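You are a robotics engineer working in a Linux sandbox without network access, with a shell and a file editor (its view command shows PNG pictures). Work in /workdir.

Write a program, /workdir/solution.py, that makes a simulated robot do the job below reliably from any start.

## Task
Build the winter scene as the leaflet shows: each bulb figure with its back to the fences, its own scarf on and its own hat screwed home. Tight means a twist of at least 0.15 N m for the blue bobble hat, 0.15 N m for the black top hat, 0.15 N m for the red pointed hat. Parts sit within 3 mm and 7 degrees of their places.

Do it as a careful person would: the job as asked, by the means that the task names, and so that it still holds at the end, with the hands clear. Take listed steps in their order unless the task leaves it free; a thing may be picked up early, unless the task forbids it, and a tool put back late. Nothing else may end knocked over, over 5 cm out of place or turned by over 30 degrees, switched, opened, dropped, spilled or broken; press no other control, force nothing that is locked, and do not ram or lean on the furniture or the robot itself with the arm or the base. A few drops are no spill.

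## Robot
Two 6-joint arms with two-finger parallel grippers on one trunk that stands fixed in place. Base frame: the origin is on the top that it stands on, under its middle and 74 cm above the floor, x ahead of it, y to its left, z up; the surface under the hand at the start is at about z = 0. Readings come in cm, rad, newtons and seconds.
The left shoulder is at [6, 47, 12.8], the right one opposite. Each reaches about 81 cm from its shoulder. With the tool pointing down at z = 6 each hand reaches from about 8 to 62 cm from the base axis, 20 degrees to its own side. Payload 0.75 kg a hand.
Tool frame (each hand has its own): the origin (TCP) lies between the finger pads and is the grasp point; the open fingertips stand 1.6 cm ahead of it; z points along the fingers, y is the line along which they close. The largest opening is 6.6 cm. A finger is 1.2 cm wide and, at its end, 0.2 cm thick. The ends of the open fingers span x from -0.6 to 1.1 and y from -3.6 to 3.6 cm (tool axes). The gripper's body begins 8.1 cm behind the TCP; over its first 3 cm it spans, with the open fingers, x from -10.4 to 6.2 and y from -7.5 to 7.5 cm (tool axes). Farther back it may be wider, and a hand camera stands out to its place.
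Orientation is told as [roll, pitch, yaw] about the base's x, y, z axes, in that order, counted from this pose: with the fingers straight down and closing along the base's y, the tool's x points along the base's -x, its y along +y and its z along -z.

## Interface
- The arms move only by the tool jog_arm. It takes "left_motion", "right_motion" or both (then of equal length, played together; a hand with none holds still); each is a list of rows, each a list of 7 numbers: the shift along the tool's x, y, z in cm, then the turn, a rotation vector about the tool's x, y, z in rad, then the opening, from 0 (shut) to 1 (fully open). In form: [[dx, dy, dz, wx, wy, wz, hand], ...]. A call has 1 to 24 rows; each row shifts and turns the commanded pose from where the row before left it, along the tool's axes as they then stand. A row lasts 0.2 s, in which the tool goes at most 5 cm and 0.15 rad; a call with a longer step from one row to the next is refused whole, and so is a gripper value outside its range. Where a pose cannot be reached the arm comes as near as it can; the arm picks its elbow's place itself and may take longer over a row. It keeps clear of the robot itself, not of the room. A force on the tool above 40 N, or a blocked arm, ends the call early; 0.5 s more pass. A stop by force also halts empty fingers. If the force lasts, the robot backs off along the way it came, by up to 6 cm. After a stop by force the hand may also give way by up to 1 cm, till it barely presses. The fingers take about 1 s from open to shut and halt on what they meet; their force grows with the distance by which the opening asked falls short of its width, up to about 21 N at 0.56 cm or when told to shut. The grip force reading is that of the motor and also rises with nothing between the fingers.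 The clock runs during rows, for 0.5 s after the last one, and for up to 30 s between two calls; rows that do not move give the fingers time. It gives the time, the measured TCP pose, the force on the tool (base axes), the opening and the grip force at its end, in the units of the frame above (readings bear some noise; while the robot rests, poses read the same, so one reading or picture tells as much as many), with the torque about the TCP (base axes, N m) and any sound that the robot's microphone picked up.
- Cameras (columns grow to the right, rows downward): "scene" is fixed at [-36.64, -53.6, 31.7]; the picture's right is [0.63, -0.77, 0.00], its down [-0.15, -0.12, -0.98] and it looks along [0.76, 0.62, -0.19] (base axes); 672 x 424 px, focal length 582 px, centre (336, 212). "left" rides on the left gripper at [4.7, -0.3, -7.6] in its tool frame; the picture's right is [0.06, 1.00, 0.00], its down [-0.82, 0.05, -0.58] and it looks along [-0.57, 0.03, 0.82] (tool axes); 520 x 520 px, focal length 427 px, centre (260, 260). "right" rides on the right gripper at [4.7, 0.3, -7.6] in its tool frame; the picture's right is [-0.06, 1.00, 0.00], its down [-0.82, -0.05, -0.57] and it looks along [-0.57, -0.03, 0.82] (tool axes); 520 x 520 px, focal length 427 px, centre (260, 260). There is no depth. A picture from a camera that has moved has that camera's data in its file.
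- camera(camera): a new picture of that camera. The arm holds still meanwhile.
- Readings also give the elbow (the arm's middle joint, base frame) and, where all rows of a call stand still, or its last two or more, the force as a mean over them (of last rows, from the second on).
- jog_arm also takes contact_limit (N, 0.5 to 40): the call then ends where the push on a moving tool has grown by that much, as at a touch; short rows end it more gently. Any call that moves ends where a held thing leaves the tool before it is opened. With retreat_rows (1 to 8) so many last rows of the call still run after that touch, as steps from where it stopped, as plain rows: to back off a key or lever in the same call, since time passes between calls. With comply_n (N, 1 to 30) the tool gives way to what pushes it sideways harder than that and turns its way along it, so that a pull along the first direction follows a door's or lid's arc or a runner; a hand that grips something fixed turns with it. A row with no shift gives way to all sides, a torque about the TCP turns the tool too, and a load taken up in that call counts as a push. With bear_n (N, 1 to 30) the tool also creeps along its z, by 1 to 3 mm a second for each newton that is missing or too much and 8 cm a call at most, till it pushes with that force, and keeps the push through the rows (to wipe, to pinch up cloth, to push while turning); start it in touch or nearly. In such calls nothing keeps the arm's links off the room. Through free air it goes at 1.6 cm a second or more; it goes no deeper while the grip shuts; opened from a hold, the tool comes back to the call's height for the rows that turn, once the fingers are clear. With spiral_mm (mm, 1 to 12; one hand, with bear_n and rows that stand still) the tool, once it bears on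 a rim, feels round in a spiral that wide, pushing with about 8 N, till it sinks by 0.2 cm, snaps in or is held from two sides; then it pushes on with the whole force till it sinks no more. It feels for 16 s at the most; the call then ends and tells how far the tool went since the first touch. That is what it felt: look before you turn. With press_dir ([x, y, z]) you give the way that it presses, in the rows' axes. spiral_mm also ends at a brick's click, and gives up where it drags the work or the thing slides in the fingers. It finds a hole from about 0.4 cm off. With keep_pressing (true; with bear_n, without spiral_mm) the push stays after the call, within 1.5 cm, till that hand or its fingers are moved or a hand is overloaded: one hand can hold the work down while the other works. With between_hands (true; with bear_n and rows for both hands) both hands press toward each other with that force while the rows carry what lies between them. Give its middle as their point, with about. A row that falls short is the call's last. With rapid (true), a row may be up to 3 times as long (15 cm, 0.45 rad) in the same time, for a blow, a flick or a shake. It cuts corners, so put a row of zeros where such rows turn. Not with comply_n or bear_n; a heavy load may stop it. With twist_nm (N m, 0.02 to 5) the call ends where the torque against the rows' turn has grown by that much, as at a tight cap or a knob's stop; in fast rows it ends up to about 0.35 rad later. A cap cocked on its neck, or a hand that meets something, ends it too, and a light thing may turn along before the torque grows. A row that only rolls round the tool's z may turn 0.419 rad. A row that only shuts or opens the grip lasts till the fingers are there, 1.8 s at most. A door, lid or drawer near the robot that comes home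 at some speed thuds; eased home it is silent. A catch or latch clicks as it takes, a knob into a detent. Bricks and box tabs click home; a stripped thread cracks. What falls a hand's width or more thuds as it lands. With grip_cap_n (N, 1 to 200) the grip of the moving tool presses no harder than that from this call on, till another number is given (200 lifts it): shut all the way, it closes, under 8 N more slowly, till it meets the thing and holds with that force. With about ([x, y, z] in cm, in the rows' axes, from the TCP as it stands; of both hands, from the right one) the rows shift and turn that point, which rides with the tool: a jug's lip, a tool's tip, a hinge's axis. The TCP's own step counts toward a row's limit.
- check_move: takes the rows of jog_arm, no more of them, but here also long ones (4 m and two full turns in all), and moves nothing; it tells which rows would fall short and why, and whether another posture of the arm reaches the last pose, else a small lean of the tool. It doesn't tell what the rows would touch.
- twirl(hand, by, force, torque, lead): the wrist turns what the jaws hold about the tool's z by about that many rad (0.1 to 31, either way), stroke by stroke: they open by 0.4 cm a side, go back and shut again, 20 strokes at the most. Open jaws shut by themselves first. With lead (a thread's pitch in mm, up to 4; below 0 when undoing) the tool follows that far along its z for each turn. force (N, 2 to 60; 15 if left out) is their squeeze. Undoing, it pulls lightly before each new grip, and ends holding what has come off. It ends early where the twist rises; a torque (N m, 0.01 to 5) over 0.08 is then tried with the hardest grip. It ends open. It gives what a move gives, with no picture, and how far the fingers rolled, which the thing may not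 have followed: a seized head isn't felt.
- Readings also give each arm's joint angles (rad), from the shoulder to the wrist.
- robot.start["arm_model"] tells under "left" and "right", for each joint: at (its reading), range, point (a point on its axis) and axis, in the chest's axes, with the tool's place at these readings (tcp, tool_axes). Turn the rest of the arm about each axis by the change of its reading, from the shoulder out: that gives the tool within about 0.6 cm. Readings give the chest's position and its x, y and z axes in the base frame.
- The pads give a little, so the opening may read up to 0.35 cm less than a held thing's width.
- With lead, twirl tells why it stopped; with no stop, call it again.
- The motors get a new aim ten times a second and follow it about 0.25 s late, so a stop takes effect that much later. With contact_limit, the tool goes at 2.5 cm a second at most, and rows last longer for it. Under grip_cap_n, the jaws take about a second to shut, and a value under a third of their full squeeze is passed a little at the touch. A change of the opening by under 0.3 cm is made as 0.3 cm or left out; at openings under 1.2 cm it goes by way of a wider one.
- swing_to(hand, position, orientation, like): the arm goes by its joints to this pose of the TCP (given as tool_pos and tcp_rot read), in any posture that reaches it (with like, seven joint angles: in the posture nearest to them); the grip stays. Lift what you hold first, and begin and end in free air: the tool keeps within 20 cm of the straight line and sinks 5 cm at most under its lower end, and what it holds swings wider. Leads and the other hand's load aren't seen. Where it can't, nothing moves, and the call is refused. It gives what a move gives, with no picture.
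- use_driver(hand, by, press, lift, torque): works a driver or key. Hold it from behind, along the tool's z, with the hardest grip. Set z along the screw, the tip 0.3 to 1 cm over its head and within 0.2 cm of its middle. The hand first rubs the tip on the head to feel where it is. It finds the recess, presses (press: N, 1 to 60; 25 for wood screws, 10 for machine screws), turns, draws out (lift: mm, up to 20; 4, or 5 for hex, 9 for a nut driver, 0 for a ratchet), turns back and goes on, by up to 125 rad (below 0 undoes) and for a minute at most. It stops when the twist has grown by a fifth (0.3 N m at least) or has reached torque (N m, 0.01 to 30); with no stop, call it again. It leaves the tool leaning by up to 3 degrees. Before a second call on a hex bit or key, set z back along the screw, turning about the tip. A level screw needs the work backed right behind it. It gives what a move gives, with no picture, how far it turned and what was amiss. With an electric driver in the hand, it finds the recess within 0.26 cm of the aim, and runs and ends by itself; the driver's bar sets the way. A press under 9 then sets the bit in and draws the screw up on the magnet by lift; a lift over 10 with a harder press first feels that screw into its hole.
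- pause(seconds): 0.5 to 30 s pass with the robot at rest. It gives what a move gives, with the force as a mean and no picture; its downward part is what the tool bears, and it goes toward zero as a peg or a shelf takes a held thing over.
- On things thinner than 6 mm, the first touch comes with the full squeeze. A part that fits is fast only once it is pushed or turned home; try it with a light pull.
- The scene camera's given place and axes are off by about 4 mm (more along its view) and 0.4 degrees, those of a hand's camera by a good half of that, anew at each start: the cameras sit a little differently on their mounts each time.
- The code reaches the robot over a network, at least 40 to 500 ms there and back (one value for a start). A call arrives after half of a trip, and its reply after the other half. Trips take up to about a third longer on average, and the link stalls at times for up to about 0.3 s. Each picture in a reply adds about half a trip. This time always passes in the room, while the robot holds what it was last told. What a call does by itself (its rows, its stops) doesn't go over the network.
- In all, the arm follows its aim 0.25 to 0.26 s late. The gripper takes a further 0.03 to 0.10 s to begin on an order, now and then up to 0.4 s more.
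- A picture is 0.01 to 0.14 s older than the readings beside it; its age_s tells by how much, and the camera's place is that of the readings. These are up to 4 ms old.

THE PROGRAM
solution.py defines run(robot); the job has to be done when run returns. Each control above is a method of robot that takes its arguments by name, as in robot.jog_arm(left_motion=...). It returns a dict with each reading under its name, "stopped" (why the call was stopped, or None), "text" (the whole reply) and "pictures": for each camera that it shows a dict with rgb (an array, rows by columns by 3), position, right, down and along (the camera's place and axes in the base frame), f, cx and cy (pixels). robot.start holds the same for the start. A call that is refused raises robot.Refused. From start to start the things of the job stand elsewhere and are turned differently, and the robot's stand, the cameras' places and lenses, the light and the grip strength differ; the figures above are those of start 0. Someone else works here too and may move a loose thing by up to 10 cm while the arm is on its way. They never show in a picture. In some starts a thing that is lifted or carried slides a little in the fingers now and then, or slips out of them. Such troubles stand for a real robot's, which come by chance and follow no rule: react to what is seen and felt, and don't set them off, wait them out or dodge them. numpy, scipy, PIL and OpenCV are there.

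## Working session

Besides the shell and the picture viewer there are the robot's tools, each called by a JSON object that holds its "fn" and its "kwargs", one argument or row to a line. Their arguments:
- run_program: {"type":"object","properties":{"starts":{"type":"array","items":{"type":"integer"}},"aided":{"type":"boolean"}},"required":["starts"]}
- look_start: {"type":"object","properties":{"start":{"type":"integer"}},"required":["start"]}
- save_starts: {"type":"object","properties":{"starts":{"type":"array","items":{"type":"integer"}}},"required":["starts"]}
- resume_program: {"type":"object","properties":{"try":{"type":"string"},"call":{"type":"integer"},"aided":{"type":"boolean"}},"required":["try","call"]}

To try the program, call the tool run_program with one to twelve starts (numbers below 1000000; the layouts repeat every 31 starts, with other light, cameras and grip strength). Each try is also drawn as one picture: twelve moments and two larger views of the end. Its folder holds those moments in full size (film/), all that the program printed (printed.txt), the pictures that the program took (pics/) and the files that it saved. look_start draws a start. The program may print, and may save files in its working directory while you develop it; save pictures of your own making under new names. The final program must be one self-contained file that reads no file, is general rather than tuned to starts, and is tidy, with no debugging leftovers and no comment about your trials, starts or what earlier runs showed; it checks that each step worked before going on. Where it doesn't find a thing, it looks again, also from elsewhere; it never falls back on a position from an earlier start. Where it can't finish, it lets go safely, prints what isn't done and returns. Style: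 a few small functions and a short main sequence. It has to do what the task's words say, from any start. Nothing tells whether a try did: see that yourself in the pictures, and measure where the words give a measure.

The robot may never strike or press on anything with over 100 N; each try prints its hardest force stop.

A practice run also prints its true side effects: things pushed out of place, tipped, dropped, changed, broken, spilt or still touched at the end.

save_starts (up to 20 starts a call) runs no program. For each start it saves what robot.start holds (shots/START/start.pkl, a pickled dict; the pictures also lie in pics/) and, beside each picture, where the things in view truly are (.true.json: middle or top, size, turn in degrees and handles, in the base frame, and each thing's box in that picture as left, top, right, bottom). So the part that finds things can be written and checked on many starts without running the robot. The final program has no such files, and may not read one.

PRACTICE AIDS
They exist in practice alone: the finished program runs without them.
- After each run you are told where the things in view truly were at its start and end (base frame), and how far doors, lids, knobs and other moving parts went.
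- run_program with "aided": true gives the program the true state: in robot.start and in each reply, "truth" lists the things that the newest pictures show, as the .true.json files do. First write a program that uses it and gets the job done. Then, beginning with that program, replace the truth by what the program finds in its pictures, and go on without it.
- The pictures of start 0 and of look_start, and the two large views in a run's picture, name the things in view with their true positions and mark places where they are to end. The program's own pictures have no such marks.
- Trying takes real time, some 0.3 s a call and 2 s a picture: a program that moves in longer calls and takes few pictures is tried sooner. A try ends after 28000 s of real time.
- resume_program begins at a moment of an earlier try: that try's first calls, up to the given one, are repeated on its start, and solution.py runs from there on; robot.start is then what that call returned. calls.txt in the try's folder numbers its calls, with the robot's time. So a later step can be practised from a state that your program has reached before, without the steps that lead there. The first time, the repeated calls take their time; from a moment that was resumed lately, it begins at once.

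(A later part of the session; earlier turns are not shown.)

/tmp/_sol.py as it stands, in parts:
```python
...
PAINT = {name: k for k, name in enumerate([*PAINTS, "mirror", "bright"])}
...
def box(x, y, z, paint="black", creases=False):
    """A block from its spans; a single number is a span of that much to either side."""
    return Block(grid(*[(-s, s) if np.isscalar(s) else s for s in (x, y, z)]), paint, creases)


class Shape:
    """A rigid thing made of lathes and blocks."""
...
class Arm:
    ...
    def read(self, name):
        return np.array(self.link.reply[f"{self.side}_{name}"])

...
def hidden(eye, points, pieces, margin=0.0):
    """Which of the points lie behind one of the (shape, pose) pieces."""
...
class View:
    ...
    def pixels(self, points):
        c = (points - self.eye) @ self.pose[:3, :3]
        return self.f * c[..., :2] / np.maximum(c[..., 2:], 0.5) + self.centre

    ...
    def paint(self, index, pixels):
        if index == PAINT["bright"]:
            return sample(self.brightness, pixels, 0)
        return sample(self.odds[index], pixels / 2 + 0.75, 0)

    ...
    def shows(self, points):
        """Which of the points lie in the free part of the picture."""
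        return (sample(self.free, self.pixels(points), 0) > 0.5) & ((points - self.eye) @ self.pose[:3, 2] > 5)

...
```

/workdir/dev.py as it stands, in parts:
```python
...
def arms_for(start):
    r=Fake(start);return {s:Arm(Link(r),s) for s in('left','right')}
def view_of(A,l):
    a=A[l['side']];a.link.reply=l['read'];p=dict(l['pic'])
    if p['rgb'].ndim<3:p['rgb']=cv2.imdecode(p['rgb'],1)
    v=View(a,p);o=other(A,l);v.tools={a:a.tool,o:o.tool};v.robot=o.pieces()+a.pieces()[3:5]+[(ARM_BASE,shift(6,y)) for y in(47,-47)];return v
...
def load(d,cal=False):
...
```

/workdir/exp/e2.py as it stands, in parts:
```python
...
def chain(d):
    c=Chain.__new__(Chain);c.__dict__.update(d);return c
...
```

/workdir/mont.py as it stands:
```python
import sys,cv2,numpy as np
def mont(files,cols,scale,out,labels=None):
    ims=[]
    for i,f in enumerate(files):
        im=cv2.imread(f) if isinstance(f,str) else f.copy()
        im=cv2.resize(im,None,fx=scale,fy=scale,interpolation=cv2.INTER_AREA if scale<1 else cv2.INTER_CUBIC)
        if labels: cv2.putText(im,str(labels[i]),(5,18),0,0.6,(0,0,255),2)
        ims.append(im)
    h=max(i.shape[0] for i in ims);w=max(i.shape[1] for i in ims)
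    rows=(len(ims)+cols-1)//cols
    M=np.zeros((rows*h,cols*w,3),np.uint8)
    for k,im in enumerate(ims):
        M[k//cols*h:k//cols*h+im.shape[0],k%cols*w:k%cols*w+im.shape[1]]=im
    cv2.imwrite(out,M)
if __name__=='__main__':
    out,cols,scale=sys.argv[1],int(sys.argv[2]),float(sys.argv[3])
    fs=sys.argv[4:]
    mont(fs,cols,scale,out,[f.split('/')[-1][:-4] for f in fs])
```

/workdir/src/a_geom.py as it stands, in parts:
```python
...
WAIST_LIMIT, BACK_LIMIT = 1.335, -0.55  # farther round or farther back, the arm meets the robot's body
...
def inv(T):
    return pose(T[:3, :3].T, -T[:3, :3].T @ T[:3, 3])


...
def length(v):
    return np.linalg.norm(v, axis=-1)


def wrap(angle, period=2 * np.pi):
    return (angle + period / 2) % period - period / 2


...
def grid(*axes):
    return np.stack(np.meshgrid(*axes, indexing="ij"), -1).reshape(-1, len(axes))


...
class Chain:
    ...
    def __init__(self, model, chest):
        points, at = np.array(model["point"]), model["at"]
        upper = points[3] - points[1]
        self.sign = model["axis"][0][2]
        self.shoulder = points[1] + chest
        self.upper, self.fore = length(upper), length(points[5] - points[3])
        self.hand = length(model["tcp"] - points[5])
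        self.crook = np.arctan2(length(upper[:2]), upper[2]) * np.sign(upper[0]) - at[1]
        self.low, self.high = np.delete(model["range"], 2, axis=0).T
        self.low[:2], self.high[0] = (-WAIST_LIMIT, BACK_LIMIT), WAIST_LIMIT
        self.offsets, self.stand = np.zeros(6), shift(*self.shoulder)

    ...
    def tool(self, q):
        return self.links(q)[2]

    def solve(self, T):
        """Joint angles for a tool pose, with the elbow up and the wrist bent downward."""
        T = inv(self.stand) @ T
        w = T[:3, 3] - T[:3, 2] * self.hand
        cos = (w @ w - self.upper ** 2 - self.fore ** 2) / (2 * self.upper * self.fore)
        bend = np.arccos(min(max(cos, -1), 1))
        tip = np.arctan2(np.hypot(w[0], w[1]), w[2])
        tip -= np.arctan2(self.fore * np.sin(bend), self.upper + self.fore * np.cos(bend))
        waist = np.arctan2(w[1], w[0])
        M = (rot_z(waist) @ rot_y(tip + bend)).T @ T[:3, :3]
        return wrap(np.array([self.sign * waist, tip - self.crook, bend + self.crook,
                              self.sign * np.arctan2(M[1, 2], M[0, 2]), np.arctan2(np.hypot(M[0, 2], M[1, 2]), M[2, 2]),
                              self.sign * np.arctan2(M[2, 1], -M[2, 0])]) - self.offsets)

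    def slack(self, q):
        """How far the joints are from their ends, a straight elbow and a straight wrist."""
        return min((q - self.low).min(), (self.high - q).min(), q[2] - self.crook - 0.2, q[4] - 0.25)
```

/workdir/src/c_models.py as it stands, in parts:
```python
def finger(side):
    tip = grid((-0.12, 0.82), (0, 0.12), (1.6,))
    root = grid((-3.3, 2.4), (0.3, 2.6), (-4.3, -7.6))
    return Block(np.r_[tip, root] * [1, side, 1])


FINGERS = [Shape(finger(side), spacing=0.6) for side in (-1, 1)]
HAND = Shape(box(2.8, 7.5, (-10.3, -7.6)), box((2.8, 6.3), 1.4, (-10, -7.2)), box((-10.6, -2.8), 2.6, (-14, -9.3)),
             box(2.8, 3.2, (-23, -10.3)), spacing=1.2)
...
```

```bash
cd /workdir && python3 - <<'E'
p='src/a_geom.py';s=open(p).read()
a=s.index('    def solve(self, T):')
s=s[:a]+'''    def solve(self, T):
        """Joint angles for a tool pose (or an array of them), with the elbow up and the wrist bent downward."""
        T = inv(self.stand) @ T
        w = T[..., :3, 3] - T[..., :3, 2] * self.hand
        bend = np.arccos(np.clip((length(w) ** 2 - self.upper ** 2 - self.fore ** 2) / (2 * self.upper * self.fore), -1, 1))
        tip = np.arctan2(length(w[..., :2]), w[..., 2])
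        tip = tip - np.arctan2(self.fore * np.sin(bend), self.upper + self.fore * np.cos(bend))
        waist = np.arctan2(w[..., 1], w[..., 0])
        level = (T[..., 0, :3] + 1j * T[..., 1, :3]) * np.exp(-1j * waist)[..., None]
        steep = (T[..., 2, :3] + 1j * level.real) * np.exp(-1j * (tip + bend))[..., None]
        x, y, z = steep.imag, level.imag, steep.real  # the tool's axes along those of the forearm
        return wrap(np.stack([self.sign * waist, tip - self.crook, bend + self.crook,
                              self.sign * np.arctan2(y[..., 2], x[..., 2]), np.arccos(np.clip(z[..., 2], -1, 1)),
                              self.sign * np.arctan2(z[..., 1], -z[..., 0])], -1) - self.offsets)

    def slack(self, q):
        """How far the joints are from their ends, a straight elbow and a straight wrist."""
        return np.minimum(q - self.low, self.high - q).min(-1)
'''
s=s.replace('''        self.low[:2], self.high[0] = (-WAIST_LIMIT, BACK_LIMIT), WAIST_LIMIT
''','''        self.low[[0, 1, 2, 4]], self.high[0] = (-WAIST_LIMIT, BACK_LIMIT, self.crook + 0.2, 0.25), WAIST_LIMIT
''')
open(p,'w').write(s)
p='src/c_models.py';s=open(p).read()
s=s.replace("HAND = Shape(box(2.8, 7.5, (-10.3, -7.6)),","HAND = Shape(box(2.8, 7.5, (-10.3, -8)),")
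s=s.replace("root = grid((-3.3, 2.4), (0.3, 2.6), (-4.3, -7.6))","root = grid((-3.3, 2.4), (0.3, 2.6), (-4.3, -8))")
open(p,'w').write(s)
E
cat > _c.py <<'E'
from dev import *
st=pickle.load(open('shots/0/start.pkl','rb'));A=arms_for(st)
for a in A.values():
    q=np.array([[.3,.2,1.2,.5,1.1,-.7],[-.5,.6,.9,-2,.4,2.5]]);T=np.array([a.chain.tool(x) for x in q]);print(a.chain.solve(T)-q,a.chain.solve(T[0])-q[0],a.chain.slack(q),a.q,a.read('joint angles'))
t=time.time()
for k in range(1000):a.chain.solve(T[0])
print(time.time()-t)
# floor maps
ims=[]
for d in '0 1 2 3 4 5 6 7 8 12 14 15'.split():
    A,log,c=load('data/'+d,True);V=[view_of(A,l) for l in log];xs=np.arange(8,72,1.);ys=np.arange(-58,66,1.)
    M=[]
    for paint,z in(('wood',.8),('table',0)):
        P=grid(xs,ys,(z,));tot=np.zeros(len(P));n=np.zeros(len(P))
        for v in V:
            ok=v.shows(P)&(length(P-v.eye)<60);k=np.flatnonzero(ok);k=k[~hidden(v.eye,P[k],v.robot)];tot[k]+=v.paint(PAINT[paint],v.pixels(P[k]));n[k]+=1
        M.append((tot/np.maximum(n,1)).reshape(len(xs),-1))
    im=np.stack([np.clip(M[1],0,1)*255,(n==0).reshape(len(xs),-1)*120,np.clip(M[0],0,1)*255],-1).astype(np.uint8)[::-1,::-1];ims.append(cv2.resize(im,None,fx=4,fy=4,interpolation=cv2.INTER_NEAREST))
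mont(ims,3,1,'v/a.png')
E
python3 _c.py
```

```text
[[-0. -0.  0.  0. -0. -0.]
 [ 0. -0.  0. -0.  0.  0.]] [-0. -0.  0.  0. -0. -0.] [0.75 0.15] [ 0.6   0.06  1.41 -0.    1.7   0.6 ] [0.6  0.06 0.   1.41 0.   1.7  0.6 ]
[[-0.  0.  0.  0. -0. -0.]
 [ 0.  0. -0.  0. -0. -0.]] [-0.  0.  0.  0. -0. -0.] [0.75 0.15] [0.97 0.66 0.54 0.   1.96 0.96] [0.97 0.66 0.   0.55 0.   1.96 0.96]
0.04311704635620117
```

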